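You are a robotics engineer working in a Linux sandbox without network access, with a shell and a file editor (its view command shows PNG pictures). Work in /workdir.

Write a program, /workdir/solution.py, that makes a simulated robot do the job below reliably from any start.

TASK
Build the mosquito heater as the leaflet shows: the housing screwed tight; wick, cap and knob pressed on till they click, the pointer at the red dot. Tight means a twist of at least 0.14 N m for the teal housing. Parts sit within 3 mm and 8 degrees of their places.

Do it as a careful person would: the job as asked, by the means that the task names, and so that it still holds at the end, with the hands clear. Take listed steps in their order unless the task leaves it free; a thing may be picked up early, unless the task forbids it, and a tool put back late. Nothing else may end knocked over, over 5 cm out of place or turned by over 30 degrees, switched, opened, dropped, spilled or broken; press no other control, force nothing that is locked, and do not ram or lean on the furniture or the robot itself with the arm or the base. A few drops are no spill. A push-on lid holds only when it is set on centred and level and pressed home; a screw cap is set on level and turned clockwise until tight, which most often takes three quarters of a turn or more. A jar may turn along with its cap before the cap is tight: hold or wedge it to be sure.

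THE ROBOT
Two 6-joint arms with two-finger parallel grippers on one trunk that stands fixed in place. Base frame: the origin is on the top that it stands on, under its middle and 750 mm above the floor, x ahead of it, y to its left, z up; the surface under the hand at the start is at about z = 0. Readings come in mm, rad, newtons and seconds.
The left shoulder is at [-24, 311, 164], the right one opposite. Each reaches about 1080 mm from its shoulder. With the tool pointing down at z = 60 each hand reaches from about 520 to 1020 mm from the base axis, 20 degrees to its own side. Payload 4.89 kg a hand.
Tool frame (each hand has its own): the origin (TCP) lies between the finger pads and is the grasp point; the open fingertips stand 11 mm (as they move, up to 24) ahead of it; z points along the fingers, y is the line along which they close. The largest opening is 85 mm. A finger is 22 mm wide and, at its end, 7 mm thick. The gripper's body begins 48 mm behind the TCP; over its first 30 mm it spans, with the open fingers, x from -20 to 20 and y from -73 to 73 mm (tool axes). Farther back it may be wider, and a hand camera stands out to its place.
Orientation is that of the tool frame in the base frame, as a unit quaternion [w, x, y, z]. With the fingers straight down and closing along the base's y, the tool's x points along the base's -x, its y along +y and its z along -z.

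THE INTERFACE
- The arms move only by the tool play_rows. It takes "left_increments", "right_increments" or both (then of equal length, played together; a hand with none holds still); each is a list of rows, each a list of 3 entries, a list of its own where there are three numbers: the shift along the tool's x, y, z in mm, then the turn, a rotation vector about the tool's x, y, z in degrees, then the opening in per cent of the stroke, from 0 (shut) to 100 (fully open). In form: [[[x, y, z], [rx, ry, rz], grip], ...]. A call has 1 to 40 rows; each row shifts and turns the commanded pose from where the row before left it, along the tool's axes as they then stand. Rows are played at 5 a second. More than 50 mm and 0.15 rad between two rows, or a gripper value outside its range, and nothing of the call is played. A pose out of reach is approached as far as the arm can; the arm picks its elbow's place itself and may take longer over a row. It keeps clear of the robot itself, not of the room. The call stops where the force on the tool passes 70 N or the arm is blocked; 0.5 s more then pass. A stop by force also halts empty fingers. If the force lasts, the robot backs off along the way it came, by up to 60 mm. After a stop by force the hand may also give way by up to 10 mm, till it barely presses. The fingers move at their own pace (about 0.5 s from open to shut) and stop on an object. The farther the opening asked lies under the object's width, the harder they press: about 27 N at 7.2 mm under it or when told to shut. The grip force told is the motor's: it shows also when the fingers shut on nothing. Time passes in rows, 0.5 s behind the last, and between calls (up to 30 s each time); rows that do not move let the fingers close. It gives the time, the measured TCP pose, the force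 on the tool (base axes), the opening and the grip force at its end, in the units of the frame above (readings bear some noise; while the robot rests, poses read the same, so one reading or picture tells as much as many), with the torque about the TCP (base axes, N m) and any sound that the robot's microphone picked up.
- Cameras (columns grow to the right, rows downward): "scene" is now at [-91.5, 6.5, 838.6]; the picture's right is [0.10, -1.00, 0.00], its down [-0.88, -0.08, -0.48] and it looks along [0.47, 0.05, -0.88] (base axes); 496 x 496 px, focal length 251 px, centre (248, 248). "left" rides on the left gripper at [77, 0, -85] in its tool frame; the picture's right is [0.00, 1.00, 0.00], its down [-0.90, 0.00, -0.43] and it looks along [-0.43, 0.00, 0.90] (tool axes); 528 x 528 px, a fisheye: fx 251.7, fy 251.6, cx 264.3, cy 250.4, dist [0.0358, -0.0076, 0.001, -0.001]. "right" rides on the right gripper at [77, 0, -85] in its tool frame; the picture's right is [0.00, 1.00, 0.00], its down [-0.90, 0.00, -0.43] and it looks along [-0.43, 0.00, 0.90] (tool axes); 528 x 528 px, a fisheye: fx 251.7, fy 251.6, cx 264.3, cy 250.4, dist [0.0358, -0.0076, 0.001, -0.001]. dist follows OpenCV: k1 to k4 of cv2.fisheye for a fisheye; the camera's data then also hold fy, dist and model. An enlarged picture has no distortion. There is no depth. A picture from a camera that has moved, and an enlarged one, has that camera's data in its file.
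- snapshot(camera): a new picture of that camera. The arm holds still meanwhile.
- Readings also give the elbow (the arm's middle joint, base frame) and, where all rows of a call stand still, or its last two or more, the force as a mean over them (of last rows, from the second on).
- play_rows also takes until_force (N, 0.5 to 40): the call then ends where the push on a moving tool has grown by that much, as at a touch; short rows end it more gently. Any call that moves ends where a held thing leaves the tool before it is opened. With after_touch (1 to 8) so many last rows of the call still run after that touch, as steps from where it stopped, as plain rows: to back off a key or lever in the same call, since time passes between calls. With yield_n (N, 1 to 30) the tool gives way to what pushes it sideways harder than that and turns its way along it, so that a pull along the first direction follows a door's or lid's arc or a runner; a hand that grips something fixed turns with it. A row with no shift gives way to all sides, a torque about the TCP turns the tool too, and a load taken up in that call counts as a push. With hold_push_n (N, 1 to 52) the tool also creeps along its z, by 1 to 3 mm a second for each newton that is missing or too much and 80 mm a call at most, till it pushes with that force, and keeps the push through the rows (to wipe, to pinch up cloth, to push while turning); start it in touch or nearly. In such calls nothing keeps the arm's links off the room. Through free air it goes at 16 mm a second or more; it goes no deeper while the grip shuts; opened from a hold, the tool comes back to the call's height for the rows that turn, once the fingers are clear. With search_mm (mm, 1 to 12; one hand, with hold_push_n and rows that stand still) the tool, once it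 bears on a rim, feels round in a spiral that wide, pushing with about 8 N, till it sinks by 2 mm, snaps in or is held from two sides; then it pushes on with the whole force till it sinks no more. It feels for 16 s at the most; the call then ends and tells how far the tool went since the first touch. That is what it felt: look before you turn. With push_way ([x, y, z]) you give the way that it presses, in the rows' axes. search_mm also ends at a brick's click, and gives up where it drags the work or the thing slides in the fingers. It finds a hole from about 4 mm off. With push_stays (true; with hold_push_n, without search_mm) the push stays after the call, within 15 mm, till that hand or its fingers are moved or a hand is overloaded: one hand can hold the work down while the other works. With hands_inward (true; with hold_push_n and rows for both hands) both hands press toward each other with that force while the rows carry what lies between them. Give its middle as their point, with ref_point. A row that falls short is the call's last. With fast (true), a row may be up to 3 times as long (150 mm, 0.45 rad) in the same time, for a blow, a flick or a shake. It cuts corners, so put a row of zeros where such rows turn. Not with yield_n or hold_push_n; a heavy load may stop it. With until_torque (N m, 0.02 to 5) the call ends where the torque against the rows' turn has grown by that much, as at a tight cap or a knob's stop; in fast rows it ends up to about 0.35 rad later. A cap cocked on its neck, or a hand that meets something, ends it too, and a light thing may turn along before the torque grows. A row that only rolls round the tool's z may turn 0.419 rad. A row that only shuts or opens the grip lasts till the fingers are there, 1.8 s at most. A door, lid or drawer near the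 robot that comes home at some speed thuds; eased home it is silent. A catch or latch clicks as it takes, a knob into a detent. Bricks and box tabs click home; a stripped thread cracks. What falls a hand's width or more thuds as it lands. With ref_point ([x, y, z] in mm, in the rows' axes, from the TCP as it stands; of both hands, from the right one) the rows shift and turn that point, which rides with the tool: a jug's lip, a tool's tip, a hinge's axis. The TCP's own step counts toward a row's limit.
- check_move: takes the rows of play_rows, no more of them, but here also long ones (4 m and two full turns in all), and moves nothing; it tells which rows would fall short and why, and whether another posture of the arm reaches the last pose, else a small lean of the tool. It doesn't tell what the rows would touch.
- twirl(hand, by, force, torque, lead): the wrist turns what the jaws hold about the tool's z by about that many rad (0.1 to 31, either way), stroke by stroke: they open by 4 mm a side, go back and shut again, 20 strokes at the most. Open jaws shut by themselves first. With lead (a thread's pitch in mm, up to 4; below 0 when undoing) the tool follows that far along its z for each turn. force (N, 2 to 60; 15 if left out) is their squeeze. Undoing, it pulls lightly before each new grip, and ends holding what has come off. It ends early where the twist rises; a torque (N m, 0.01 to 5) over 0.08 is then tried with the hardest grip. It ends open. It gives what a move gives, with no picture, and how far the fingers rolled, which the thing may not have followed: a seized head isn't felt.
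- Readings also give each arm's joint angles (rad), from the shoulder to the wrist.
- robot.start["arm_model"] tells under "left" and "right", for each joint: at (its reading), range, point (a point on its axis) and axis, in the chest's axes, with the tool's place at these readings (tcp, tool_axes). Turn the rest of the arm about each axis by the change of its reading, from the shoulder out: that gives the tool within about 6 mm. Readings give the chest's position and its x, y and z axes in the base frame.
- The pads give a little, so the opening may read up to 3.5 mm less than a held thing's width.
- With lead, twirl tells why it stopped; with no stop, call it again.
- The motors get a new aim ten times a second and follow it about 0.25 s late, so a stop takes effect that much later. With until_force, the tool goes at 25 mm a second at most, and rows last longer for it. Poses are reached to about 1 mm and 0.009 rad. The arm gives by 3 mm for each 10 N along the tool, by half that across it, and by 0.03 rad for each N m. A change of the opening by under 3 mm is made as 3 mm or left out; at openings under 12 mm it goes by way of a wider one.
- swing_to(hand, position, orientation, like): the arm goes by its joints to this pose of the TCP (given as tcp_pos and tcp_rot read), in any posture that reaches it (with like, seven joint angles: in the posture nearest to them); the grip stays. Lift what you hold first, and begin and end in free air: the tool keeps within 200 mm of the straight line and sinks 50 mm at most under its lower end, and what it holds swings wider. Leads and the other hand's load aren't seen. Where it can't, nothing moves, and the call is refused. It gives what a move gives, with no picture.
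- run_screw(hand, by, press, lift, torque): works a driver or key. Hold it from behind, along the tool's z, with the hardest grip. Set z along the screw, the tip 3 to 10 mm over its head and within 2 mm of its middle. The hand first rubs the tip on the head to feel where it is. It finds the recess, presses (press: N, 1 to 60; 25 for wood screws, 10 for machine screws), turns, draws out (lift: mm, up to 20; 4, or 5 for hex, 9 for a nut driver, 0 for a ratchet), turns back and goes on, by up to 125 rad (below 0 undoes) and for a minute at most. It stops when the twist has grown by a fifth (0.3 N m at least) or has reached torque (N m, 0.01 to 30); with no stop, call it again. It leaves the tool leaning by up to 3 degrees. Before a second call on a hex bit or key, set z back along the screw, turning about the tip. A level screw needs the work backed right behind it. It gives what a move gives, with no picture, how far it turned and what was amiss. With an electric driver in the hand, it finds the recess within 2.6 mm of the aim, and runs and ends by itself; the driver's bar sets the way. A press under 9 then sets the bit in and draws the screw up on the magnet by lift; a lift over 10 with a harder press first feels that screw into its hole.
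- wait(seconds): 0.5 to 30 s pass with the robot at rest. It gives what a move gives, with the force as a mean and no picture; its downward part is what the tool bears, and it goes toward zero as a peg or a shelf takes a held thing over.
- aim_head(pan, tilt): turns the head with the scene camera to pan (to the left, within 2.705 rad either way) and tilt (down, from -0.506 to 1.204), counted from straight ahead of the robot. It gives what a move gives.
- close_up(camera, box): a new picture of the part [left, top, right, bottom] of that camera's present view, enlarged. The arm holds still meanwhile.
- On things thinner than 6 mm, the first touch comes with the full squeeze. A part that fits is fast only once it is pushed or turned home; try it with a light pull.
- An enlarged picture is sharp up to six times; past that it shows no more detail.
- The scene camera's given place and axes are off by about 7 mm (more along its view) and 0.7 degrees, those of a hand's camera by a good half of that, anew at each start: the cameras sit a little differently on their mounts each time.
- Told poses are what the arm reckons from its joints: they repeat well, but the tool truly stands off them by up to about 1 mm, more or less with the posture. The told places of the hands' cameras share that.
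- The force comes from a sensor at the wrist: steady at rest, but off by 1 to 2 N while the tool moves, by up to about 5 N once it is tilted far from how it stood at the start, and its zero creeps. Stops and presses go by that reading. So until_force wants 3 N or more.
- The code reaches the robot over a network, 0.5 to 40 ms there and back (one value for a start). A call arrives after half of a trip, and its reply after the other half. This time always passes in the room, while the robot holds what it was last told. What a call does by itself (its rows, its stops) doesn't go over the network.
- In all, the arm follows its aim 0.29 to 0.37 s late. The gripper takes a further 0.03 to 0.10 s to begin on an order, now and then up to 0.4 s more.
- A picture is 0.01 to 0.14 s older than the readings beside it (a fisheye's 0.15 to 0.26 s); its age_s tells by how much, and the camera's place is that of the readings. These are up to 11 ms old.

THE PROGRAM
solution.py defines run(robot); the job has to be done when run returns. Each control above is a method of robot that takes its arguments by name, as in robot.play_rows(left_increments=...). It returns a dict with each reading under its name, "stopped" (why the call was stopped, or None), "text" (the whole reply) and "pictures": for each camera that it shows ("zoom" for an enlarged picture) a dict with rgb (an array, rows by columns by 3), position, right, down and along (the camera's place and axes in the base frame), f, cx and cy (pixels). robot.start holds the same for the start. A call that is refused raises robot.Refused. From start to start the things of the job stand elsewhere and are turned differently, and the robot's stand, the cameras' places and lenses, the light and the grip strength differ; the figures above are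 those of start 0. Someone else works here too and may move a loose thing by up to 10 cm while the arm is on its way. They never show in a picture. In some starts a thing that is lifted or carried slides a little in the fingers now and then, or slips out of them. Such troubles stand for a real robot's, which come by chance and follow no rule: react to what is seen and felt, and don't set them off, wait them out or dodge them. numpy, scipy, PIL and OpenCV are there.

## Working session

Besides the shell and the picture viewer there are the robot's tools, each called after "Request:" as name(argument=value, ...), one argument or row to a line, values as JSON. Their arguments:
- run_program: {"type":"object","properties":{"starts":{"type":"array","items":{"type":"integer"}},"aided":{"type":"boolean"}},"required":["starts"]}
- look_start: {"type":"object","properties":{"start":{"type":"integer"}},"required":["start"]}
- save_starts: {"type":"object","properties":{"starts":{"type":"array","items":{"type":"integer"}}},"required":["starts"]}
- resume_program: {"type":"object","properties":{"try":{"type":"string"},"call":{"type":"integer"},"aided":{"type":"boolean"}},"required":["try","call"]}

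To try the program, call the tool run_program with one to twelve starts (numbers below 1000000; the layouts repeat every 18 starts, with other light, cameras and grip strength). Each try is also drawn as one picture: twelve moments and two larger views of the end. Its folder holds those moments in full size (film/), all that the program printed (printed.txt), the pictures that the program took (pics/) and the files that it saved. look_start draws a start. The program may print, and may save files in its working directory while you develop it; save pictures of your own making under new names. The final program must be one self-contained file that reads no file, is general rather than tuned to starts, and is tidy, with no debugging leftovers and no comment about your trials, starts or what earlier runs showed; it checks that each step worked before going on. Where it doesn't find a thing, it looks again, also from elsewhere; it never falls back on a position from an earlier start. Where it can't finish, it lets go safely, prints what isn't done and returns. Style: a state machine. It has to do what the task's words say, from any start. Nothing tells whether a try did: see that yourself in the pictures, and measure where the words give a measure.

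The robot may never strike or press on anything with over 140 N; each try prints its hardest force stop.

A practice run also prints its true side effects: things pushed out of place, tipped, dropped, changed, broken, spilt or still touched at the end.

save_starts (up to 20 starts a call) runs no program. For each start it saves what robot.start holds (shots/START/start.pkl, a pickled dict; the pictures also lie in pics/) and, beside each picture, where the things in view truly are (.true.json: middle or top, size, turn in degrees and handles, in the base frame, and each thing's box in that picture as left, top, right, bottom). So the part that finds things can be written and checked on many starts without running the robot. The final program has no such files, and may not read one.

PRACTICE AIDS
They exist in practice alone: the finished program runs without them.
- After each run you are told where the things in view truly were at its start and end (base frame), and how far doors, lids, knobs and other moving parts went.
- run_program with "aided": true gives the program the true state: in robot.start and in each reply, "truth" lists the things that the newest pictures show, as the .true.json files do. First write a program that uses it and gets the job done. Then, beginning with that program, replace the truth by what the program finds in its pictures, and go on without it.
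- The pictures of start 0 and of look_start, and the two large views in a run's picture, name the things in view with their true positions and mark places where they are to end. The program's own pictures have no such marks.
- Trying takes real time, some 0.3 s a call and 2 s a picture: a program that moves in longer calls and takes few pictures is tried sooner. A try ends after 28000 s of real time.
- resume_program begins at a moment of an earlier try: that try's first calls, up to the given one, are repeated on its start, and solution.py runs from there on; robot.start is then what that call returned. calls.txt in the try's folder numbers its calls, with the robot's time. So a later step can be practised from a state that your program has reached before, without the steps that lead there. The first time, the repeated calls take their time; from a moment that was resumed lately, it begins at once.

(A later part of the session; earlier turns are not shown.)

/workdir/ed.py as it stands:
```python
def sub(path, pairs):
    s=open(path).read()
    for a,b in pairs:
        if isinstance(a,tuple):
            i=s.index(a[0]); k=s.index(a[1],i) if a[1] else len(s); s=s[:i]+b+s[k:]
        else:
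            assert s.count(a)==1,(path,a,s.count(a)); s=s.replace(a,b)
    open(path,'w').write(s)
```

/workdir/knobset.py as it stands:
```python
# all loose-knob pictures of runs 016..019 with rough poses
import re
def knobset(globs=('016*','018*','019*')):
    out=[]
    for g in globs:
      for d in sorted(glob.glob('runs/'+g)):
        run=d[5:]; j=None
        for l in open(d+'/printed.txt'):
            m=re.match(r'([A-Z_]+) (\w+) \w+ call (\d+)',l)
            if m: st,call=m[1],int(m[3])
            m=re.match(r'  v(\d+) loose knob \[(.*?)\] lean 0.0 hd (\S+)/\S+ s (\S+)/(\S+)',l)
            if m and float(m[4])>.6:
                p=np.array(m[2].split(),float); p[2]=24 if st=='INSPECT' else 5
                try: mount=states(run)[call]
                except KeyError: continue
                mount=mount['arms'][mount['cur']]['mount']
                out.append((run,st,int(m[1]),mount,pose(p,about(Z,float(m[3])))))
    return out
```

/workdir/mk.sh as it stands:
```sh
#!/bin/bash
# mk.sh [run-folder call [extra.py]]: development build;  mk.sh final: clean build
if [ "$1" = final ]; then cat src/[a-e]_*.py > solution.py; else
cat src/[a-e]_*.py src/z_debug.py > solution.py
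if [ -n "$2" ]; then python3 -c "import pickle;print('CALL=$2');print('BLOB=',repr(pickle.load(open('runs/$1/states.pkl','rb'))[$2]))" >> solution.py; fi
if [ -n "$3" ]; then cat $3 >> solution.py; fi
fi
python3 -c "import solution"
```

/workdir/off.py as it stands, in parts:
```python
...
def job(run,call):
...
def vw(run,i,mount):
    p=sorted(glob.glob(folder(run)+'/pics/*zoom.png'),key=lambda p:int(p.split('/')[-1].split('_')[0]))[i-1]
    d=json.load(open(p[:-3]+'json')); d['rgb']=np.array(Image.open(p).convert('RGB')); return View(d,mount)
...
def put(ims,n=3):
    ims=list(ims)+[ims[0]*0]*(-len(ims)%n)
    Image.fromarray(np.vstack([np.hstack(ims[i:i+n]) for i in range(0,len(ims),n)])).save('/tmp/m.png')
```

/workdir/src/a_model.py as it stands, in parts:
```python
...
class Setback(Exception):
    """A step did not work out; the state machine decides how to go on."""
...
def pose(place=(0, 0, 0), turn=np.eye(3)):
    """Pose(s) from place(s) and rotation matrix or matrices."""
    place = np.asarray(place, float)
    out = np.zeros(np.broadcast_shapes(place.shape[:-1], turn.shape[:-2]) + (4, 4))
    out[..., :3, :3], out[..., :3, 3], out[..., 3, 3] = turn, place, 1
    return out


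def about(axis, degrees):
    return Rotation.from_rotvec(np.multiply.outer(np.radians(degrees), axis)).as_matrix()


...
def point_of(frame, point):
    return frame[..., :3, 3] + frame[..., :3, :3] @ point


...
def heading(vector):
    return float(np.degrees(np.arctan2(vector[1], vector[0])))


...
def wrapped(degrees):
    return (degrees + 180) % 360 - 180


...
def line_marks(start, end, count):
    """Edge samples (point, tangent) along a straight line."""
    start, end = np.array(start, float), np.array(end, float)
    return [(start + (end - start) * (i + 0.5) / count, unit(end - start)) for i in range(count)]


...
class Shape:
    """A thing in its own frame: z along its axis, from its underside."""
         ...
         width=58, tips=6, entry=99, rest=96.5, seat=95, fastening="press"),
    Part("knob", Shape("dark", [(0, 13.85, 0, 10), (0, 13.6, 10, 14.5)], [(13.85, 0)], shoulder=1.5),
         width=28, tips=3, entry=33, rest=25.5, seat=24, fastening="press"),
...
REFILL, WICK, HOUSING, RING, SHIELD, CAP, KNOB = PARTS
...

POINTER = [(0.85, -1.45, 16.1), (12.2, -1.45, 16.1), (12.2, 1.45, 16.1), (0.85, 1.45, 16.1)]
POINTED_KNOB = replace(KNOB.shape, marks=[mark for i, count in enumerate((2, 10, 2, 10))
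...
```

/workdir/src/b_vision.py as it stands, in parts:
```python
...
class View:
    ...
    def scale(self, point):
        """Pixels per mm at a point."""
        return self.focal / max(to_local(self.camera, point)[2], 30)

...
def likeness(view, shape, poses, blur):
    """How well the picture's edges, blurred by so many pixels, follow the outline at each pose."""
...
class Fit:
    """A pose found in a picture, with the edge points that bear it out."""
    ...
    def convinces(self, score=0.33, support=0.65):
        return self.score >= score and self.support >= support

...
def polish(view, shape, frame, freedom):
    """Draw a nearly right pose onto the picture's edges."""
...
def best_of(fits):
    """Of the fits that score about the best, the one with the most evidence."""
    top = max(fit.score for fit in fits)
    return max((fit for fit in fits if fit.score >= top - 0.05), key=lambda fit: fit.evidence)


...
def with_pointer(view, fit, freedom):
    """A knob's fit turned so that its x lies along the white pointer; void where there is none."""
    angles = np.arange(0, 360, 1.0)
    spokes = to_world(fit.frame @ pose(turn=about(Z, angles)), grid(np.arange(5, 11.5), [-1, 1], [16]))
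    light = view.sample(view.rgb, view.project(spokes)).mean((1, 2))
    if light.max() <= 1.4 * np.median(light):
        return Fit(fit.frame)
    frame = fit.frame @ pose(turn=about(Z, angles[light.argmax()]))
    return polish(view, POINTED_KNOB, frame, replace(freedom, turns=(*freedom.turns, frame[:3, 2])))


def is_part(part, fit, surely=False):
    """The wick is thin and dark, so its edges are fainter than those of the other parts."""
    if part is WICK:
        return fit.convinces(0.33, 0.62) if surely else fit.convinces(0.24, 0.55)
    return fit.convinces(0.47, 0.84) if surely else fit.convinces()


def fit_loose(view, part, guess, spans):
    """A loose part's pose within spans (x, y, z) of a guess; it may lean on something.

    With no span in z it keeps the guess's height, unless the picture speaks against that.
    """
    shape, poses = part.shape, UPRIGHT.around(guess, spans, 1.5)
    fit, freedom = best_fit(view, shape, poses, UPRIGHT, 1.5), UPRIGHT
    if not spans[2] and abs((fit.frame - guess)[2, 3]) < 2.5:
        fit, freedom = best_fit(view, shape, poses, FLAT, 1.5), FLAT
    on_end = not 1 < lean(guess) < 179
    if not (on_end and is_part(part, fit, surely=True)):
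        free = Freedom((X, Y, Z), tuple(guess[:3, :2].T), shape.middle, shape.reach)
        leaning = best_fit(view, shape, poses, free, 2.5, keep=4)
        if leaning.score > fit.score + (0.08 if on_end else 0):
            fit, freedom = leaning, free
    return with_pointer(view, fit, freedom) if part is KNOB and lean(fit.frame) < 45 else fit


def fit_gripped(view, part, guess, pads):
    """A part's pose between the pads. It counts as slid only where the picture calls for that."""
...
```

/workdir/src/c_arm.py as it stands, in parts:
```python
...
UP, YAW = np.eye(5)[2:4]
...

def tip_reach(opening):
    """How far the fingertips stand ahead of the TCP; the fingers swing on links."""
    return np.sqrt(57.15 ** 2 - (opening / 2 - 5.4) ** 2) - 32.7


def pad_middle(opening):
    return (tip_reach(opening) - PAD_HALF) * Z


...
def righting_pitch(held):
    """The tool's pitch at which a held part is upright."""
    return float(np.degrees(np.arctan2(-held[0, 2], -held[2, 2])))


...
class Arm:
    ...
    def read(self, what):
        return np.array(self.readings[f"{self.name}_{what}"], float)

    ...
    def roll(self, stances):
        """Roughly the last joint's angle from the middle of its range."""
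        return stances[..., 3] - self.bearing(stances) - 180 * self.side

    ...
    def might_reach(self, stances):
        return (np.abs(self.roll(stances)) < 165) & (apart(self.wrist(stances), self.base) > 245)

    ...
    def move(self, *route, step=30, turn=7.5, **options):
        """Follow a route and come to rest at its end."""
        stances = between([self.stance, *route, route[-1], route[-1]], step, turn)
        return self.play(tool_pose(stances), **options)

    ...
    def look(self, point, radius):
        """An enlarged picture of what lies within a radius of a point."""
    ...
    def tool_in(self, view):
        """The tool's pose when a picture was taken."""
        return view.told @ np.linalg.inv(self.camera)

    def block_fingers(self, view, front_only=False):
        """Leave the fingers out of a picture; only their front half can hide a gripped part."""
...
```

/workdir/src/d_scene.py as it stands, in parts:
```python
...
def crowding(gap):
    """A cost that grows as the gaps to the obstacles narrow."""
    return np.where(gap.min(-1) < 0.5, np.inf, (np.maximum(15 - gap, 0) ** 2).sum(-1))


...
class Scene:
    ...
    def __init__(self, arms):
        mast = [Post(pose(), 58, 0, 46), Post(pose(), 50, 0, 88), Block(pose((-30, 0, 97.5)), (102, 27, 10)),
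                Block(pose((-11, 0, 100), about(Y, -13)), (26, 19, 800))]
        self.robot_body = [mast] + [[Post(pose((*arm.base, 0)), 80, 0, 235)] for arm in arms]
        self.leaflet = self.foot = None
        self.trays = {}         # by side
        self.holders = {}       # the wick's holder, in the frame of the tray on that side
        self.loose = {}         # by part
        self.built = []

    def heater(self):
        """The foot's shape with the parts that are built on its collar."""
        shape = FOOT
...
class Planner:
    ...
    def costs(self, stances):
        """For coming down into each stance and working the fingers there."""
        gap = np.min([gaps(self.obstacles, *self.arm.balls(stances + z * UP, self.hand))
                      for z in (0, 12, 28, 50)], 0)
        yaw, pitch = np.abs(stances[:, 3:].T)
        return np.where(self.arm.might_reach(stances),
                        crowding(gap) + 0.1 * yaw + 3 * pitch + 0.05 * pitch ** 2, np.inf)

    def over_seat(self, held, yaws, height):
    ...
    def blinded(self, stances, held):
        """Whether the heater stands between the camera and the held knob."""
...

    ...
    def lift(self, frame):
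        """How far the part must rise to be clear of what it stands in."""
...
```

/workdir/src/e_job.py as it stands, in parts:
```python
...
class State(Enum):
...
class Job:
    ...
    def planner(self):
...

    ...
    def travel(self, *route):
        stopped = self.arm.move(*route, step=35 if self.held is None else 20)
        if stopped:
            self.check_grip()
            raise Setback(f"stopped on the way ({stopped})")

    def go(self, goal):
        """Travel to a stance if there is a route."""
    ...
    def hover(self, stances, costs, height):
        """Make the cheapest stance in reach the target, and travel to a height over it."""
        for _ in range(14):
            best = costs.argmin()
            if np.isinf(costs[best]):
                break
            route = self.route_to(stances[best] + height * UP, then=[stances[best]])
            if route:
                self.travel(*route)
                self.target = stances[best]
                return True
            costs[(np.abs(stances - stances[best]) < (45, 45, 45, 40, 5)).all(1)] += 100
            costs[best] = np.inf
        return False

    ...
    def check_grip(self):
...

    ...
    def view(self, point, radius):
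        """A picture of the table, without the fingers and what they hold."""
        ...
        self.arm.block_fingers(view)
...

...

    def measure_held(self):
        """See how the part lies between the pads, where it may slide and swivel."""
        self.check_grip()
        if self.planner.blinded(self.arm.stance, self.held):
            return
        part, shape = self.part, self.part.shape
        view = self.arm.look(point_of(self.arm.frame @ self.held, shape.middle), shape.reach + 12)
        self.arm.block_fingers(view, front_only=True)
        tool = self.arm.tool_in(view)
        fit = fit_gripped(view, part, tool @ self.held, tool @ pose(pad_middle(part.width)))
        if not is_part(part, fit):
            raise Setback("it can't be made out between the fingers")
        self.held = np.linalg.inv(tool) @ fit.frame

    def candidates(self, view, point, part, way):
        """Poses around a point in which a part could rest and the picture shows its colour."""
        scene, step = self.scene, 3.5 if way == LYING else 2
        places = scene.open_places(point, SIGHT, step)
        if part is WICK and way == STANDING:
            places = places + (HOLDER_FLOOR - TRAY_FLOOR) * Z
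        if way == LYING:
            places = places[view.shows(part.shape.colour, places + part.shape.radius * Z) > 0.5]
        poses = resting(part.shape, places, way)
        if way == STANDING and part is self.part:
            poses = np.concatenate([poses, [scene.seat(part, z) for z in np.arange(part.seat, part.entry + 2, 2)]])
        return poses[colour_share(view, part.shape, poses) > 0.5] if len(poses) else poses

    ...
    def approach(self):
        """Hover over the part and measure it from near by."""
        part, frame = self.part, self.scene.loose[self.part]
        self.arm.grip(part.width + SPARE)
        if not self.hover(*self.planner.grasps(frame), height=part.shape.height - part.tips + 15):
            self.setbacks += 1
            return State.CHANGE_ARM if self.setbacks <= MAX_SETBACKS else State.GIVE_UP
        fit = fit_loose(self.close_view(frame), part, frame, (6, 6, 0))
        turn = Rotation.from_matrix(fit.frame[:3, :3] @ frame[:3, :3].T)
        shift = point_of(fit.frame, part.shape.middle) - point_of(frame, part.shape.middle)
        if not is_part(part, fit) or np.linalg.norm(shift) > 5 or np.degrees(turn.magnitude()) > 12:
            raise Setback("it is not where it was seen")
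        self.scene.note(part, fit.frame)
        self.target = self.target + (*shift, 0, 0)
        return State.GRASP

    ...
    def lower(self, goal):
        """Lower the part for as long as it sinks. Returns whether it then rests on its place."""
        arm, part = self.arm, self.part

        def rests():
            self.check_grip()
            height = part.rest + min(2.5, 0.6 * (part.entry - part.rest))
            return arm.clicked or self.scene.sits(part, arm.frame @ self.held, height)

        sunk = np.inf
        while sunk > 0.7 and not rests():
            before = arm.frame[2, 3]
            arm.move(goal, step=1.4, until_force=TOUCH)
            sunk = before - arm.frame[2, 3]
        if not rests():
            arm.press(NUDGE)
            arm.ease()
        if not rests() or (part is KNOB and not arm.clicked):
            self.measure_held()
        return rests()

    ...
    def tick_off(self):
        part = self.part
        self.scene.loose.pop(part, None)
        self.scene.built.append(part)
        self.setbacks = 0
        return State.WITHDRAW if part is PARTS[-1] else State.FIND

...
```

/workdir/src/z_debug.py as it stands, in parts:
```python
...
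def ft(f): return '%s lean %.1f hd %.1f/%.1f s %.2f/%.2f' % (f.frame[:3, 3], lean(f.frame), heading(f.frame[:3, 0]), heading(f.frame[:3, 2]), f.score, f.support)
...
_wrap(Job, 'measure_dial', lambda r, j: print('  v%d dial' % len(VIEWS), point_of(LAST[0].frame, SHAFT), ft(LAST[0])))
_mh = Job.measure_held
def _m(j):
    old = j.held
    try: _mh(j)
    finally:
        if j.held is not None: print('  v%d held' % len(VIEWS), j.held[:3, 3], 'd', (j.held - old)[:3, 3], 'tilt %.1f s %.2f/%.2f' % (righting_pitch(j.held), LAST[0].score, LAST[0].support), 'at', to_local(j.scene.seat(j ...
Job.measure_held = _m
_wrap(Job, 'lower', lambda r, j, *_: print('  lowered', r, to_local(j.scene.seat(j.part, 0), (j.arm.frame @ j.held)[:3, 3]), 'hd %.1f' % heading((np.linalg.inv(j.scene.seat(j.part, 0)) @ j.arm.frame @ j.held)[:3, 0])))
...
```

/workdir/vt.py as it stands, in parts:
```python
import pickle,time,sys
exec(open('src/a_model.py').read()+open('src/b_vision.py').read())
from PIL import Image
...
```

```bash
cd /workdir && python3 - <<'E'
from ed import sub
sub('src/a_model.py',[('(0, 13.6, 10, 14.5)], [(13.85, 0)], shoulder=1.5)','(0, 13.57, 10, 14.2)], [(13.85, 0)], shoulder=1.8)')])
E
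sed -n 189,330p runs/019_start12/printed.txt | cut -c1-170
python3 - <<'E'
from off import *
j=job('019_start12',279)
put([(255*(vw('019_start12',i,j.arm.mount).rgb/255)**0.8).astype(np.uint8) for i in (99,100,101,119,120,121)],3)
E
```

```text
FIND knob left call 274 t 486 cpu 78
  v78 find_tray [  98.15 -191.55    0.  ] lean 0.0 hd -4.5/0.0 s 0.74/1.00
  stock knob [ 130. -240.] 0.63
  v79 loose knob [ 129.94 -238.95    7.85] lean 0.0 hd -114.5/0.0 s 0.71/0.99
  v79 loose knob [ 130.18 -238.54   20.6 ] lean 180.0 hd 180.0/0.0 s 0.54/0.92
APPROACH knob left call 279 t 490 cpu 80
  hover True [ 131.48 -238.06   35.43   30.      8.  ] 305 107
  v80 loose knob [ 131.65 -238.18    7.85] lean 0.0 hd -116.3/0.0 s 0.72/0.85
GRASP knob left call 283 t 498 cpu 82
CARRY knob left call 287 t 506 cpu 82
  v81 held [ 2.4   0.2  27.72] d [ 0.82  0.2  -0.08] tilt 10.4 s 0.61/0.85 at [-42.24 216.01  26.52]
  hover True [112.06 -20.35  55.2  -39.34  10.37] 130 1
  v82 foot True [116.34  54.62   0.  ] lean 0.0 hd -95.3/0.0 s 0.64/0.91
INSERT knob left call 291 t 511 cpu 83
  v83 held [ 2.91  0.15 27.69] d [ 0.51 -0.04 -0.03] tilt 11.0 s 0.58/0.89 at [ -0.84   0.19 154.44]
  v84 dial [109.53 -19.08  24.  ] [116.41  54.6    0.  ] lean 0.0 hd -95.3/0.0 s 0.78/1.00
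  v85 dial [109.66 -18.94  24.  ] [116.54  54.74   0.  ] lean 0.0 hd -95.3/0.0 s 0.77/0.97
  v86 held [ 3.07  0.07 27.68] d [ 0.16 -0.09 -0.01] tilt 11.2 s 0.56/0.82 at [-0.55  0.06 68.05]
  #299 l [111.1, -20.5, 64.6] F [-0.2, -0.1, 1.1] Tz 0.03 w 27.2 34.6 4.0 stopped in row 3 (left hand): touch
  #300 l [111.1, -20.5, 64.6] F [-0.9, 1.5, 6.2] Tz 0.03 w 27.2 35.4 8.0
  v87 held [ 3.07  0.07 27.68] d [0. 0. 0.] tilt 11.2 s 0.00/0.00 at [-0.48 -0.01 36.86]
knob, insert: it can't be made out between the fingers
RECOVER knob left call 302 t 526 cpu 86
CARRY knob left call 302 t 526 cpu 86
  v88 held [ 3.07  0.07 27.68] d [0. 0. 0.] tilt 11.2 s 0.00/0.00 at [-0.48 -0.01 36.86]
knob, carry: it can't be made out between the fingers
RECOVER knob left call 303 t 526 cpu 86
CARRY knob left call 303 t 526 cpu 86
  v89 held [ 3.07  0.07 27.68] d [0. 0. 0.] tilt 11.2 s 0.00/0.00 at [-0.48 -0.01 36.86]
knob, carry: it can't be made out between the fingers
RECOVER knob left call 304 t 526 cpu 87
SET_DOWN knob left call 304 t 526 cpu 87
  hover True [  74.1  -214.06   35.83    0.     11.21] 122 239
  #307 l [73.6, -213.9, 36.1] F [-0.1, -0.4, 1.4] Tz 0.05 w 27.2 35.0 4.0 stopped in row 15 (left hand): touch
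RECOVER knob left call 309 t 540 cpu 87
FIND knob left call 311 t 544 cpu 87
  v90 find_tray [  98.11 -191.47    0.  ] lean 0.0 hd -4.5/0.0 s 0.75/1.00
  stock knob [  69. -214.] 0.68
  v91 loose knob [  69.67 -213.64    5.  ] lean 0.0 hd -149.6/0.0 s 0.70/0.99
  v91 loose knob [  68.61 -213.82   16.28] lean 180.0 hd 180.0/0.0 s 0.56/1.00
APPROACH knob left call 316 t 548 cpu 89
  hover True [  73.2  -213.64   32.96    0.     16.  ] 347 107
  v92 loose knob [  69.54 -213.61    5.  ] lean 0.0 hd -150.1/0.0 s 0.69/0.95
GRASP knob left call 320 t 555 cpu 90
CARRY knob left call 324 t 562 cpu 90
  v93 held [ 3.83  0.   28.13] d [-0.15  0.   -0.08] tilt 17.4 s 0.65/1.00 at [ 22.   198.07  25.02]
  hover True [113.52 -21.68  55.49 -35.35  17.35] 145 1
  v94 foot True [116.38  54.79   0.  ] lean 0.0 hd -95.4/0.0 s 0.66/0.94
INSERT knob left call 328 t 568 cpu 93
  v95 held [ 3.53  0.05 28.16] d [-0.3   0.04  0.04] tilt 16.8 s 0.65/0.96 at [  0.38  -0.66 154.04]
  v96 dial [109.68 -18.99  24.  ] [116.6   54.68   0.  ] lean 0.0 hd -95.4/0.0 s 0.77/0.98
  v97 dial [109.56 -18.85  24.  ] [116.48  54.83   0.  ] lean 0.0 hd -95.4/0.0 s 0.74/0.97
  v98 held [ 3.38 -0.08 28.14] d [-0.15 -0.13 -0.03] tilt 17.2 s 0.68/1.00 at [ 0.57  0.04 67.79]
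  #336 l [113.4, -22.1, 54.1] F [0.5, -0.6, 1.2] Tz 0.04 w 26.8 34.9 4.0 stopped in row 10 (left hand): touch
  v99 held [ 3.38 -0.08 28.14] d [0. 0. 0.] tilt 17.2 s 0.00/0.00 at [-0.56  0.36 26.2 ]
knob, insert: it can't be made out between the fingers
RECOVER knob left call 337 t 581 cpu 95
CARRY knob left call 337 t 581 cpu 95
  v100 held [ 3.38 -0.08 28.14] d [0. 0. 0.] tilt 17.2 s 0.00/0.00 at [-0.56  0.36 26.2 ]
knob, carry: it can't be made out between the fingers
RECOVER knob left call 338 t 581 cpu 95
SET_DOWN knob left call 338 t 581 cpu 95
  hover True [  76.79 -214.13   35.96    0.     17.23] 150 214
  #341 l [75.8, -214.2, 33.4] F [-0.1, -0.1, 1.1] Tz 0.08 w 26.8 34.9 4.0 stopped in row 16 (left hand): touch
RECOVER knob left call 343 t 595 cpu 96
FIND knob left call 345 t 598 cpu 96
  v101 find_tray [  98.01 -191.44    0.  ] lean 0.0 hd -4.6/0.0 s 0.74/1.00
  stock knob [  71. -214.] 0.63
  v102 loose knob [  71.58 -214.04    5.  ] lean 0.0 hd -154.2/0.0 s 0.70/0.98
  v102 loose knob [  69.86 -214.37   14.58] lean 180.0 hd 180.0/0.0 s 0.66/0.98
APPROACH knob left call 350 t 602 cpu 98
  hover True [  73.3  -214.5    32.58  -15.      8.  ] 361 107
  v103 loose knob [  71.74 -213.82    5.  ] lean 0.0 hd -153.7/0.0 s 0.71/0.94
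GRASP knob left call 354 t 609 cpu 99
CARRY knob left call 358 t 616 cpu 99
  v104 held [ 1.39 -0.07 27.63] d [-0.59 -0.07  0.04] tilt 7.0 s 0.65/0.95 at [ 19.87 197.81  24.85]
  hover True [110.88 -20.31  55.1  -46.13   6.97] 185 1
  v105 foot True [116.67  54.79   0.  ] lean 0.0 hd -95.3/0.0 s 0.59/0.87
INSERT knob left call 362 t 622 cpu 101
  v106 held [ 1.5  -0.21 27.62] d [ 0.11 -0.15 -0.01] tilt 7.3 s 0.68/0.95 at [  0.57   0.04 155.3 ]
  v107 dial [109.81 -18.92  24.  ] [116.65  54.77   0.  ] lean 0.0 hd -95.3/0.0 s 0.81/1.00
  v108 dial [109.78 -18.86  24.  ] [116.63  54.82   0.  ] lean 0.0 hd -95.3/0.0 s 0.73/0.98
  v109 held [ 1.49 -0.2  27.62] d [-0.01  0.01 -0.  ] tilt 7.3 s 0.64/0.95 at [ 0.27 -0.03 68.31]
  #370 l [109.7, -20.8, 53.2] F [0.0, 0.1, 1.4] Tz 0.05 w 27.9 35.4 4.0 stopped in row 10 (left hand): touch
  v110 held [ 1.49 -0.2  27.62] d [0. 0. 0.] tilt 7.3 s 0.28/0.65 at [ 0.35  0.18 25.61]
knob, insert: it can't be made out between the fingers
RECOVER knob left call 371 t 636 cpu 103
CARRY knob left call 371 t 636 cpu 103
  v111 held [ 1.49 -0.2  27.62] d [0. 0. 0.] tilt 7.3 s 0.25/0.61 at [ 0.35  0.18 25.61]
knob, carry: it can't be made out between the fingers
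RECOVER knob left call 372 t 636 cpu 104
SET_DOWN knob left call 372 t 636 cpu 104
  hover True [  73.6  -214.14   35.63    0.      7.29] 105 252
  #375 l [72.8, -214.4, 32.6] F [0.0, -0.7, 1.2] Tz 0.06 w 27.9 35.2 4.0 stopped in row 17 (left hand): touch
RECOVER knob left call 377 t 649 cpu 105
FIND knob left call 379 t 652 cpu 105
  v112 find_tray [  97.91 -191.37    0.  ] lean 0.0 hd -4.6/0.0 s 0.75/1.00
  stock knob [  72. -214.] 0.67
  v113 loose knob [  71.75 -214.07    5.  ] lean 0.0 hd -139.0/0.0 s 0.70/0.98
  v113 loose knob [  70.11 -214.45   14.87] lean 180.0 hd 180.0/0.0 s 0.66/0.98
APPROACH knob left call 384 t 656 cpu 107
  hover True [  73.53 -214.07   32.58    0.      8.  ] 357 107
  v114 loose knob [  72.11 -214.      5.  ] lean 0.0 hd -139.3/0.0 s 0.69/0.98
GRASP knob left call 388 t 664 cpu 108
CARRY knob left call 392 t 671 cpu 108
  v115 held [ 1.88  0.04 27.9 ] d [-0.4   0.04  0.04] tilt 7.2 s 0.63/0.95 at [ 19.96 197.84  24.72]
  hover True [110.95 -19.99  55.41 -45.57   7.19] 177 1
  v116 foot True [116.19  54.52   0.  ] lean 0.0 hd -95.3/0.0 s 0.60/0.87
INSERT knob left call 396 t 676 cpu 110
  v117 held [ 1.94 -0.21 27.9 ] d [ 0.06 -0.25  0.  ] tilt 7.2 s 0.66/0.92 at [  0.65  -0.53 154.29]
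  v118 dial [109.31 -19.11  24.  ] [116.2   54.57   0.  ] lean 0.0 hd -95.3/0.0 s 0.80/0.98
  v119 dial [109.66 -18.94  24.  ] [116.55  54.74   0.  ] lean 0.0 hd -95.3/0.0 s 0.73/0.96
  v120 held [ 1.96 -0.2  27.89] d [ 0.02  0.01 -0.01] tilt 7.4 s 0.61/0.95 at [ 0.77  0.4  67.88]
  #404 l [109.3, -20.2, 60.3] F [0.4, -0.1, 0.4] Tz 0.03 w 27.6 34.6 4.0 stopped in row 6 (left hand): touch
  #405 l [109.4, -20.1, 53.2] F [-0.3, 0.0, 1.0] Tz 0.04 w 27.6 35.1 4.0 stopped in row 8 (left hand): touch
  v121 held [ 1.96 -0.2  27.89] d [0. 0. 0.] tilt 7.4 s 0.26/0.66 at [ 0.54 -0.21 25.29]
knob, insert: it can't be made out between the fingers
RECOVER knob left call 406 t 692 cpu 112
CARRY knob left call 406 t 692 cpu 112
  v122 held [ 1.96 -0.2  27.89] d [0. 0. 0.] tilt 7.4 s 0.25/0.66 at [ 0.54 -0.21 25.29]
knob, carry: it can't be made out between the fingers
RECOVER knob left call 407 t 692 cpu 113
SET_DOWN knob left call 407 t 692 cpu 113
  hover True [  73.1  -214.11   35.96    0.      7.35] 99 253
  #410 l [72.3, -215.0, 32.8] F [0.2, -0.2, 1.0] Tz 0.05 w 27.2 34.5 4.0 stopped in row 17 (left hand): touch
RECOVER knob left call 412 t 706 cpu 114
GIVE_UP knob left call 412 t 706 cpu 114
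WITHDRAW knob left call 412 t 706 cpu 114
Not done: knob.
```

View /tmp/m.png

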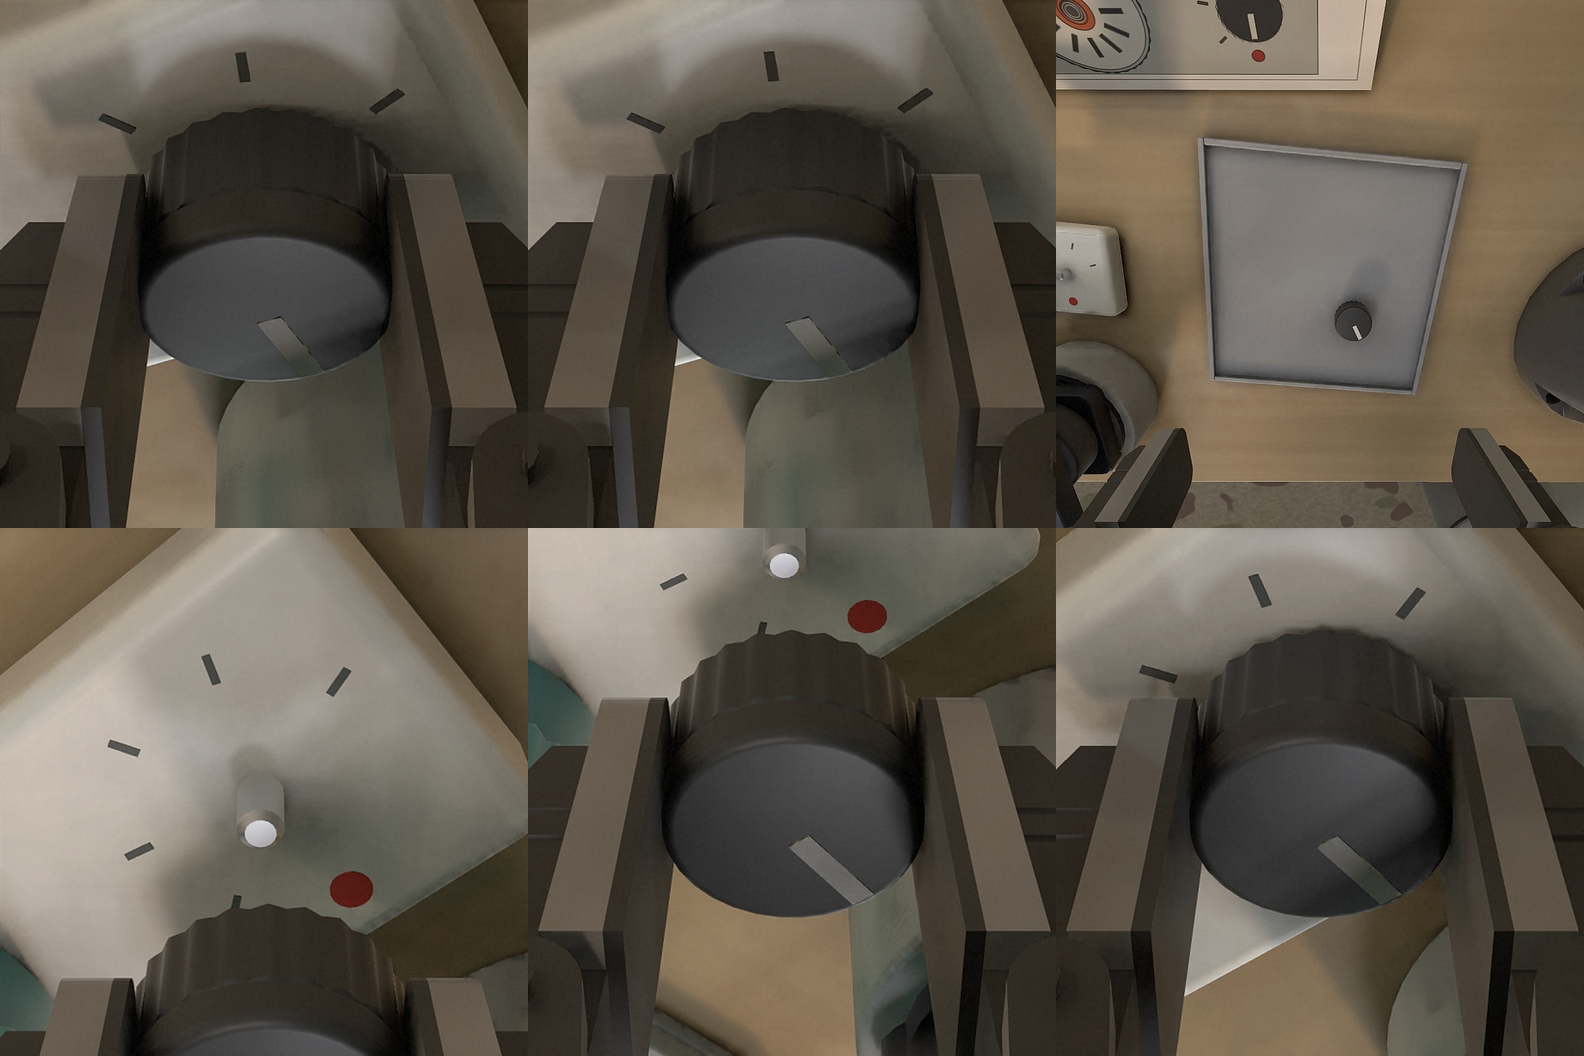

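```bash
cd /workdir && cat >> knobset.py <<'E'
def heldset(globs=('016*','018*','019*')):
    out=[]
    for g in globs:
      for d in sorted(glob.glob('runs/'+g)):
        run=d[5:]; seq=None; last=None
        for l in open(d+'/printed.txt'):
            m=re.match(r'([A-Z_]+) (\w+) \w+ call (\d+)',l)
            if m:
                if m[1]=='CARRY' and last=='GRASP' and m[2]=='knob': seq=[]; out.append((run,int(m[3]),seq))
                elif m[1]=='FIND': seq=None
                last=m[1]
            m=re.match(r'  v(\d+) held',l)
            if m and seq is not None and int(m[1]) not in seq and prev!=int(m[1]): seq.append(int(m[1]))
            m=re.match(r'  v(\d+) ',l)
            if m: prev=int(m[1])
    return out
E
python3 - <<'E'
from ed import sub
sub('src/a_model.py',[(('POINTER = [',None),'''POINTER_CORNERS = [(0.85, -1.45, 16.1), (12.2, -1.45, 16.1), (12.2, 1.45, 16.1), (0.85, 1.45, 16.1)]
POINTER = Shape("white", marks=[mark for i, count in enumerate((2, 10, 2, 10))
                                for mark in line_marks(POINTER_CORNERS[i - 1], POINTER_CORNERS[i], count)])
POINTED_KNOB = replace(KNOB.shape, marks=POINTER.marks)


''')])
sub('src/b_vision.py',[(('    angles = np.arange(0, 360, 1.0)','    return polish(view, POINTED_KNOB'),'''    frames = fit.frame @ pose(turn=about(Z, np.arange(360)))
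    scores = likeness(view, POINTER, frames, 0.5 * view.scale(fit.frame[:3, 3]))
    if scores.max() < 0.25:
        return Fit(fit.frame)
    frame = frames[scores.argmax()]
''')])
E
tail -12 src/a_model.py; grep -n -A10 'def with_pointer' src/b_vision.py; head -3 src/b_vision.py; cat ed.py
```

```text
    Part("knob", Shape("dark", [(0, 13.85, 0, 10), (0, 13.57, 10, 14.2)], [(13.85, 0)], shoulder=1.8),
         width=28, tips=3, entry=33, rest=25.5, seat=24, fastening="press"),
]
REFILL, WICK, HOUSING, RING, SHIELD, CAP, KNOB = PARTS
COLLAR = Part("collar", FOOT, width=48.6, tips=DECK + 3)

POINTER_CORNERS = [(0.85, -1.45, 16.1), (12.2, -1.45, 16.1), (12.2, 1.45, 16.1), (0.85, 1.45, 16.1)]
POINTER = Shape("white", marks=[mark for i, count in enumerate((2, 10, 2, 10))
                                for mark in line_marks(POINTER_CORNERS[i - 1], POINTER_CORNERS[i], count)])
POINTED_KNOB = replace(KNOB.shape, marks=POINTER.marks)


318:def with_pointer(view, fit, freedom):
319-    """A knob's fit turned so that its x lies along the white pointer; void where there is none."""
320-    frames = fit.frame @ pose(turn=about(Z, np.arange(360)))
321-    scores = likeness(view, POINTER, frames, 0.5 * view.scale(fit.frame[:3, 3]))
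322-    if scores.max() < 0.25:
323-        return Fit(fit.frame)
324-    frame = frames[scores.argmax()]
325-    return polish(view, POINTED_KNOB, frame, replace(freedom, turns=(*freedom.turns, frame[:3, 2])))
326-
327-
328-def is_part(part, fit, surely=False):
# ------------------------------------------------------------------ vision

class View:
def sub(path, pairs):
    s=open(path).read()
    for a,b in pairs:
        if isinstance(a,tuple):
            i=s.index(a[0]); k=s.index(a[1],i) if a[1] else len(s); s=s[:i]+b+s[k:]
        else:
            assert s.count(a)==1,(path,a,s.count(a)); s=s.replace(a,b)
    open(path,'w').write(s)
```

```bash
cd /workdir && cat > ktest.py <<'E'
import off
from off import *
exec(open('knobset.py').read())
from multiprocessing import Pool
def ptr(v,frame):
    fr=frame@pose(turn=about(Z,np.arange(360))); s=likeness(v,POINTER,fr,0.5*v.scale(frame[:3,3]))
    b=s.argmax(); far=np.abs(wrapped(np.arange(360)-b))>35
    return 'p %4d %.2f/%.2f'%(wrapped(b),s.max(),s[far].max())
def one(a):
    run,call,seq=a; out=[]
    try: j=job(run,call)
    except KeyError: return []
    held=j.held.copy(); fr=j.arm.frame@held
    out.append('-- %s %s tilt %.1f hd %.1f'%(run,held[:3,3],righting_pitch(held),heading(held[:3,0])))
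    for i in seq:
        j.arm.readings[j.arm.name+'_grip_width']=27.4
        v=vw(run,i,j.arm.mount); j.arm.block_fingers(v,True); tool=j.arm.tool_in(v)
        f=fit_gripped(v,KNOB,tool@held,tool@pose(pad_middle(28))); h=np.linalg.inv(tool)@f.frame
        d=(h-held)[:3,3]; odd=np.abs(d).max()>0.45 or f.score<.55 or abs(wrapped(heading(h[:3,0])-heading(held[:3,0])))>1.5
        if odd: out.append('   %d %s tilt %.1f hd %.1f s %.2f/%.2f %s'%(i,d,righting_pitch(h),heading(h[:3,0]),f.score,f.support,ptr(v,f.frame)))
        if f.convinces(): held=h
    return out
with Pool(8) as p:
    for o in p.imap(one,heldset()): print('\n'.join(o))
E
python3 - <<'E'
exec(open('ktest.py').read())
E
```

```text
-- 016_start2 [ 0.51  0.   27.1 ] tilt -0.0 hd -129.6
-- 016_start3 [ 0.07  0.   26.9 ] tilt 0.1 hd -130.8
-- 016_start7 [ 0.73  0.   26.6 ] tilt 0.2 hd -80.3
   82 [ 0.32  0.03 -0.55] tilt -0.1 hd -79.5 s 0.62/0.98 p    0 0.81/0.09
-- 016_start7 [ 0.13  0.   26.2 ] tilt 0.1 hd -79.9
   96 [ 0.3   0.08 -0.  ] tilt 0.6 hd -78.4 s 0.74/1.00 p    0 0.82/0.20
-- 016_start7 [-2.09  0.   27.48] tilt -8.2 hd -48.1
-- 018_start10 [-0.29  0.   26.1 ] tilt 0.1 hd -129.3
   82 [ 0.5   0.   -0.53] tilt 0.0 hd -129.3 s 0.70/0.97 p    1 0.75/0.10
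-- 018_start13 [ 0.93  0.   26.7 ] tilt 0.1 hd -132.0
   79 [-0.17  0.03  0.  ] tilt -0.2 hd -122.8 s 0.79/1.00 p    0 0.81/0.14
   81 [ 0.09  0.02 -0.  ] tilt 0.2 hd -116.8 s 0.68/1.00 p    1 0.61/0.13
-- 018_start13 [ 0.11  0.   26.7 ] tilt -0.0 hd -55.6
   90 [ 0.07  0.   -0.  ] tilt 0.0 hd -62.5 s 0.78/1.00 p    0 0.83/0.13
-- 018_start16 [ 3.99  0.   27.98] tilt 15.9 hd 150.2
   89 [-5.96  0.03 -0.07] tilt -11.8 hd 155.9 s 0.58/0.98 p    0 0.70/0.21
-- 018_start16 [-0.14  0.   26.9 ] tilt 0.1 hd -71.7
   100 [ 9.85  0.26 -2.06] tilt 35.0 hd 61.2 s 0.38/0.55 p    3 0.76/0.51
-- 018_start16 [-0.08  0.   27.2 ] tilt 0.1 hd -116.3
-- 018_start4 [-0.29  0.   26.8 ] tilt 0.2 hd -130.3
-- 018_start5 [-0.15  0.   26.6 ] tilt 0.1 hd -67.5
-- 018_start5 [ 0.12  0.   26.9 ] tilt -0.1 hd -67.0
-- 018_start5 [ 0.35  0.   26.7 ] tilt 0.1 hd -66.8
-- 018_start5 [ 0.2  0.  27.5] tilt -0.1 hd -66.4
-- 018_start6 [ 0.21  0.   26.6 ] tilt -0.0 hd -83.4
   82 [ 8.73  0.79 -3.81] tilt 41.8 hd 103.0 s 0.33/0.82 p   -3 0.62/0.52
   83 [ 8.97  0.53 -4.56] tilt -0.2 hd 34.5 s 0.26/0.31 p    2 0.30/0.29
   84 [ 9.24  0.22 -5.59] tilt -0.2 hd -146.8 s 0.26/0.33 p -179 0.32/0.31
   85 [ 9.08  0.64 -4.79] tilt -0.2 hd 34.4 s 0.25/0.35 p    2 0.30/0.30
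-- 018_start6 [ 1.14  0.   26.6 ] tilt 0.2 hd -80.0
   96 [ 15.14  -0.64 -23.26] tilt 38.6 hd 68.0 s 0.40/0.55 p    2 0.81/0.81
   97 [19.27 -0.69 -2.82] tilt 20.5 hd 81.5 s 0.42/0.54 p    2 0.69/0.68
   98 [18.61 -0.03 -1.43] tilt 20.3 hd -84.8 s 0.43/0.62 p   -1 0.70/0.67
-- 018_start6 [-0.08  0.   26.5 ] tilt 0.0 hd -53.3
   109 [-0.14 -0.01 -0.  ] tilt -0.5 hd -58.1 s 0.73/0.97 p    0 0.83/0.15
-- 019_start11 [-0.43  0.   26.6 ] tilt -0.0 hd -129.2
   76 [0.47 0.03 0.  ] tilt 0.1 hd -130.5 s 0.77/1.00 p    1 0.80/0.08
-- 019_start12 [ 1.58  0.   27.8 ] tilt 7.9 hd 146.3
   81 [-1.91 -0.05  3.01] tilt 7.9 hd 144.5 s 0.78/1.00 p    0 0.83/0.21
   83 [ 0.61 -0.03  0.  ] tilt 8.2 hd 148.7 s 0.68/1.00 p    0 0.70/0.14
-- 019_start12 [ 3.98  0.   28.21] tilt 16.2 hd 149.0
   98 [-0.17 -0.02 -0.06] tilt 16.2 hd 152.7 s 0.67/1.00 p    0 0.73/0.16
   99 [ 0.13 -0.02 -0.03] tilt 16.7 hd 153.1 s 0.44/0.98 p    0 0.37/0.13
   100 [ 0.01  0.   -0.  ] tilt 16.8 hd 153.1 s 0.44/0.98 p    0 0.37/0.13
-- 019_start12 [ 1.98  0.   27.6 ] tilt 8.1 hd 138.2
   104 [-0.49 -0.13  0.01] tilt 7.7 hd 138.5 s 0.69/1.00 p   -1 0.79/0.16
-- 019_start12 [ 2.28  0.   27.86] tilt 8.1 hd 138.9
   117 [ 0.13 -0.01 -0.02] tilt 8.2 hd 141.0 s 0.67/1.00 p    0 0.73/0.14
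-- 019_start14 [ 0.24  0.   26.83] tilt 0.1 hd -126.7
   74 [ 0.98 -0.21 -0.01] tilt 1.3 hd -127.5 s 0.68/0.92 p    1 0.78/0.09
-- 019_start17 [ 0.04  0.   27.08] tilt 0.1 hd -127.3
   76 [-1.05 -0.09  2.18] tilt 0.1 hd -127.7 s 0.77/1.00 p    1 0.76/0.11
   84 [ 0.63 -0.04  0.  ] tilt 7.1 hd -126.1 s 0.65/1.00 p    0 0.67/0.15
-- 019_start17 [ 0.08  0.   27.3 ] tilt 0.2 hd -125.0
-- 019_start23 [ 0.22  0.   26.7 ] tilt -0.1 hd -135.2
-- 019_start38 [-0.15  0.   27.  ] tilt -0.2 hd -129.1
   90 [0.68 0.13 0.  ] tilt 0.1 hd -130.3 s 0.77/1.00 p    1 0.81/0.09
-- 019_start8 [ 0.16  0.   25.9 ] tilt -0.2 hd -128.1
   75 [-0.35 -0.09  0.  ] tilt -0.4 hd -130.5 s 0.75/1.00 p    0 0.80/0.07
-- 019_start9 [-0.58  0.   26.94] tilt -0.2 hd 106.5
   79 [-1.8   0.14  2.92] tilt -0.2 hd 107.9 s 0.76/1.00 p    0 0.84/0.14
```

```bash
cd /workdir && python3 - <<'E'
from ed import sub
sub('src/b_vision.py',[('''    if scores.max() < 0.25:
        return Fit(fit.frame)
''','''    rivals = np.roll(scores, -scores.argmax())[35:-35]
    if scores.max() < max(0.2, 1.5 * rivals.max()):
        return Fit(fit.frame)
'''),
('''    if not spans[2] and abs((fit.frame - guess)[2, 3]) < 2.5:
''','''    doubt = max(2.5, 0.014 * np.linalg.norm(guess[:3, 3] - view.eye))
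    if not spans[2] and abs((fit.frame - guess)[2, 3]) < doubt:
''')])
sub('src/c_arm.py',[('''def tip_reach(opening):''','''def alike(stances, stance, pitch_apart):
    return (np.abs(stances - stance) < (45, 45, 45, 40, pitch_apart)).all(-1)


def tip_reach(opening):''')])
sub('src/d_scene.py',[('''        self.built = []

''','''        self.built = []
        self.mishaps = []       # stances in which the work on the present part went wrong

'''),
('''        return np.where(self.arm.might_reach(stances),
                        crowding(gap) + 0.1 * yaw + 3 * pitch + 0.05 * pitch ** 2, np.inf)
''','''        repeats = sum(alike(stances, mishap, 20) for mishap in self.scene.mishaps)
        return np.where(self.arm.might_reach(stances),
                        crowding(gap) + 0.1 * yaw + 3 * pitch + 0.05 * pitch ** 2 + 80 * repeats, np.inf)
''')])
sub('src/e_job.py',[
('''            costs[(np.abs(stances - stances[best]) < (45, 45, 45, 40, 5)).all(1)] += 100
''','''            costs[alike(stances, stances[best], 5)] += 100
'''),
(('    def measure_held(self):','    def candidates('),'''    def sees_held(self):
        """Find how the part lies between the pads, where it may slide and swivel."""
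        self.check_grip()
        if self.planner.blinded(self.arm.stance, self.held):
            return True
        part, shape = self.part, self.part.shape
        view = self.arm.look(point_of(self.arm.frame @ self.held, shape.middle), shape.reach + 12)
        self.arm.block_fingers(view, front_only=True)
        tool = self.arm.tool_in(view)
        fit = fit_gripped(view, part, tool @ self.held, tool @ pose(pad_middle(part.width)))
        if is_part(part, fit):
            self.held = np.linalg.inv(tool) @ fit.frame
        return is_part(part, fit)

    def measure_held(self):
        if not self.sees_held():
            raise Setback("it can't be made out between the fingers")

'''),
('np.linalg.norm(shift) > 5 or','np.linalg.norm(shift) > 7 or'),
('''            height = part.rest + min(2.5, 0.6 * (part.entry - part.rest))
''','''            height = part.rest + min(3.5 if part is KNOB else 2.5, 0.6 * (part.entry - part.rest))
'''),
('''        if not rests() or (part is KNOB and not arm.clicked):
            self.measure_held()
''','''        if not rests() or (part is KNOB and not arm.clicked):
            self.sees_held()
'''),
('''        self.scene.built.append(part)
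''','''        self.scene.built.append(part)
        self.scene.mishaps.clear()
'''),
('''        self.check_grip()
        if self.held is not None:
            return State.SET_DOWN if self.setbacks % 3 == 0 else State.CARRY
''','''        self.scene.mishaps.append(self.arm.stance)
        self.check_grip()
        if self.held is not None:
            self.arm.move(self.arm.stance + self.planner.lift(self.arm.frame @ self.held) * UP, step=6)
            return State.SET_DOWN if self.setbacks % 3 == 0 else State.CARRY
'''),
])
sub('src/z_debug.py',[('_mh = Job.measure_held','_mh = Job.sees_held'),('    try: _mh(j)\n','    try: return _mh(j)\n'),('Job.measure_held = _m','Job.sees_held = _m')])
E
./mk.sh && python3 - <<'E'
from off import *
exec(open('knobset.py').read())
from multiprocessing import Pool
def one(a):
    run,st,i,m,f=a; v=vw(run,i,m); g=pose(np.round(f[:3,3]))
    a=fit_loose(v,KNOB,g,(4.5,4.5,3) if st=='INSPECT' else (3,3,0))
    s='%s %s %d %s dh %.1f'%(run,st,i,ft(a),wrapped(heading(a.frame[:3,0])-heading(f[:3,0])))
    odd=abs(a.frame[2,3]-f[2,3])>.6 or a.score<.7 or abs(wrapped(heading(a.frame[:3,0])-heading(f[:3,0])))>2
    if st=='FIND':
        b=fit_loose(v,KNOB,g@pose(2*KNOB.shape.middle,about(Y,180)),(3,3,0)); s+=' flipped %.2f'%b.score; odd|=best_of([a,b]) is b or b.score>a.score-.06
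    return s if odd else None
with Pool(8) as p:
    for s in p.imap(one,knobset()):
        if s: print(s)
E
```

```text
018_start6 INSPECT 110 [123.15 -58.43  24.7 ] lean 0.0 hd -179.2/0.0 s 0.81/1.00 dh 0.3
```

```bash
cd /workdir && python3 - <<'E'
from ed import sub
sub('src/e_job.py',[('''        if self.held is not None:
            self.arm.move(self.arm.stance + self.planner.lift''','''        if self.held is not None and self.arm.clicked:
            return State.INSPECT
        if self.held is not None:
            self.arm.move(self.arm.stance + self.planner.lift''')])
E
./mk.sh
```

```text
(no output)
```

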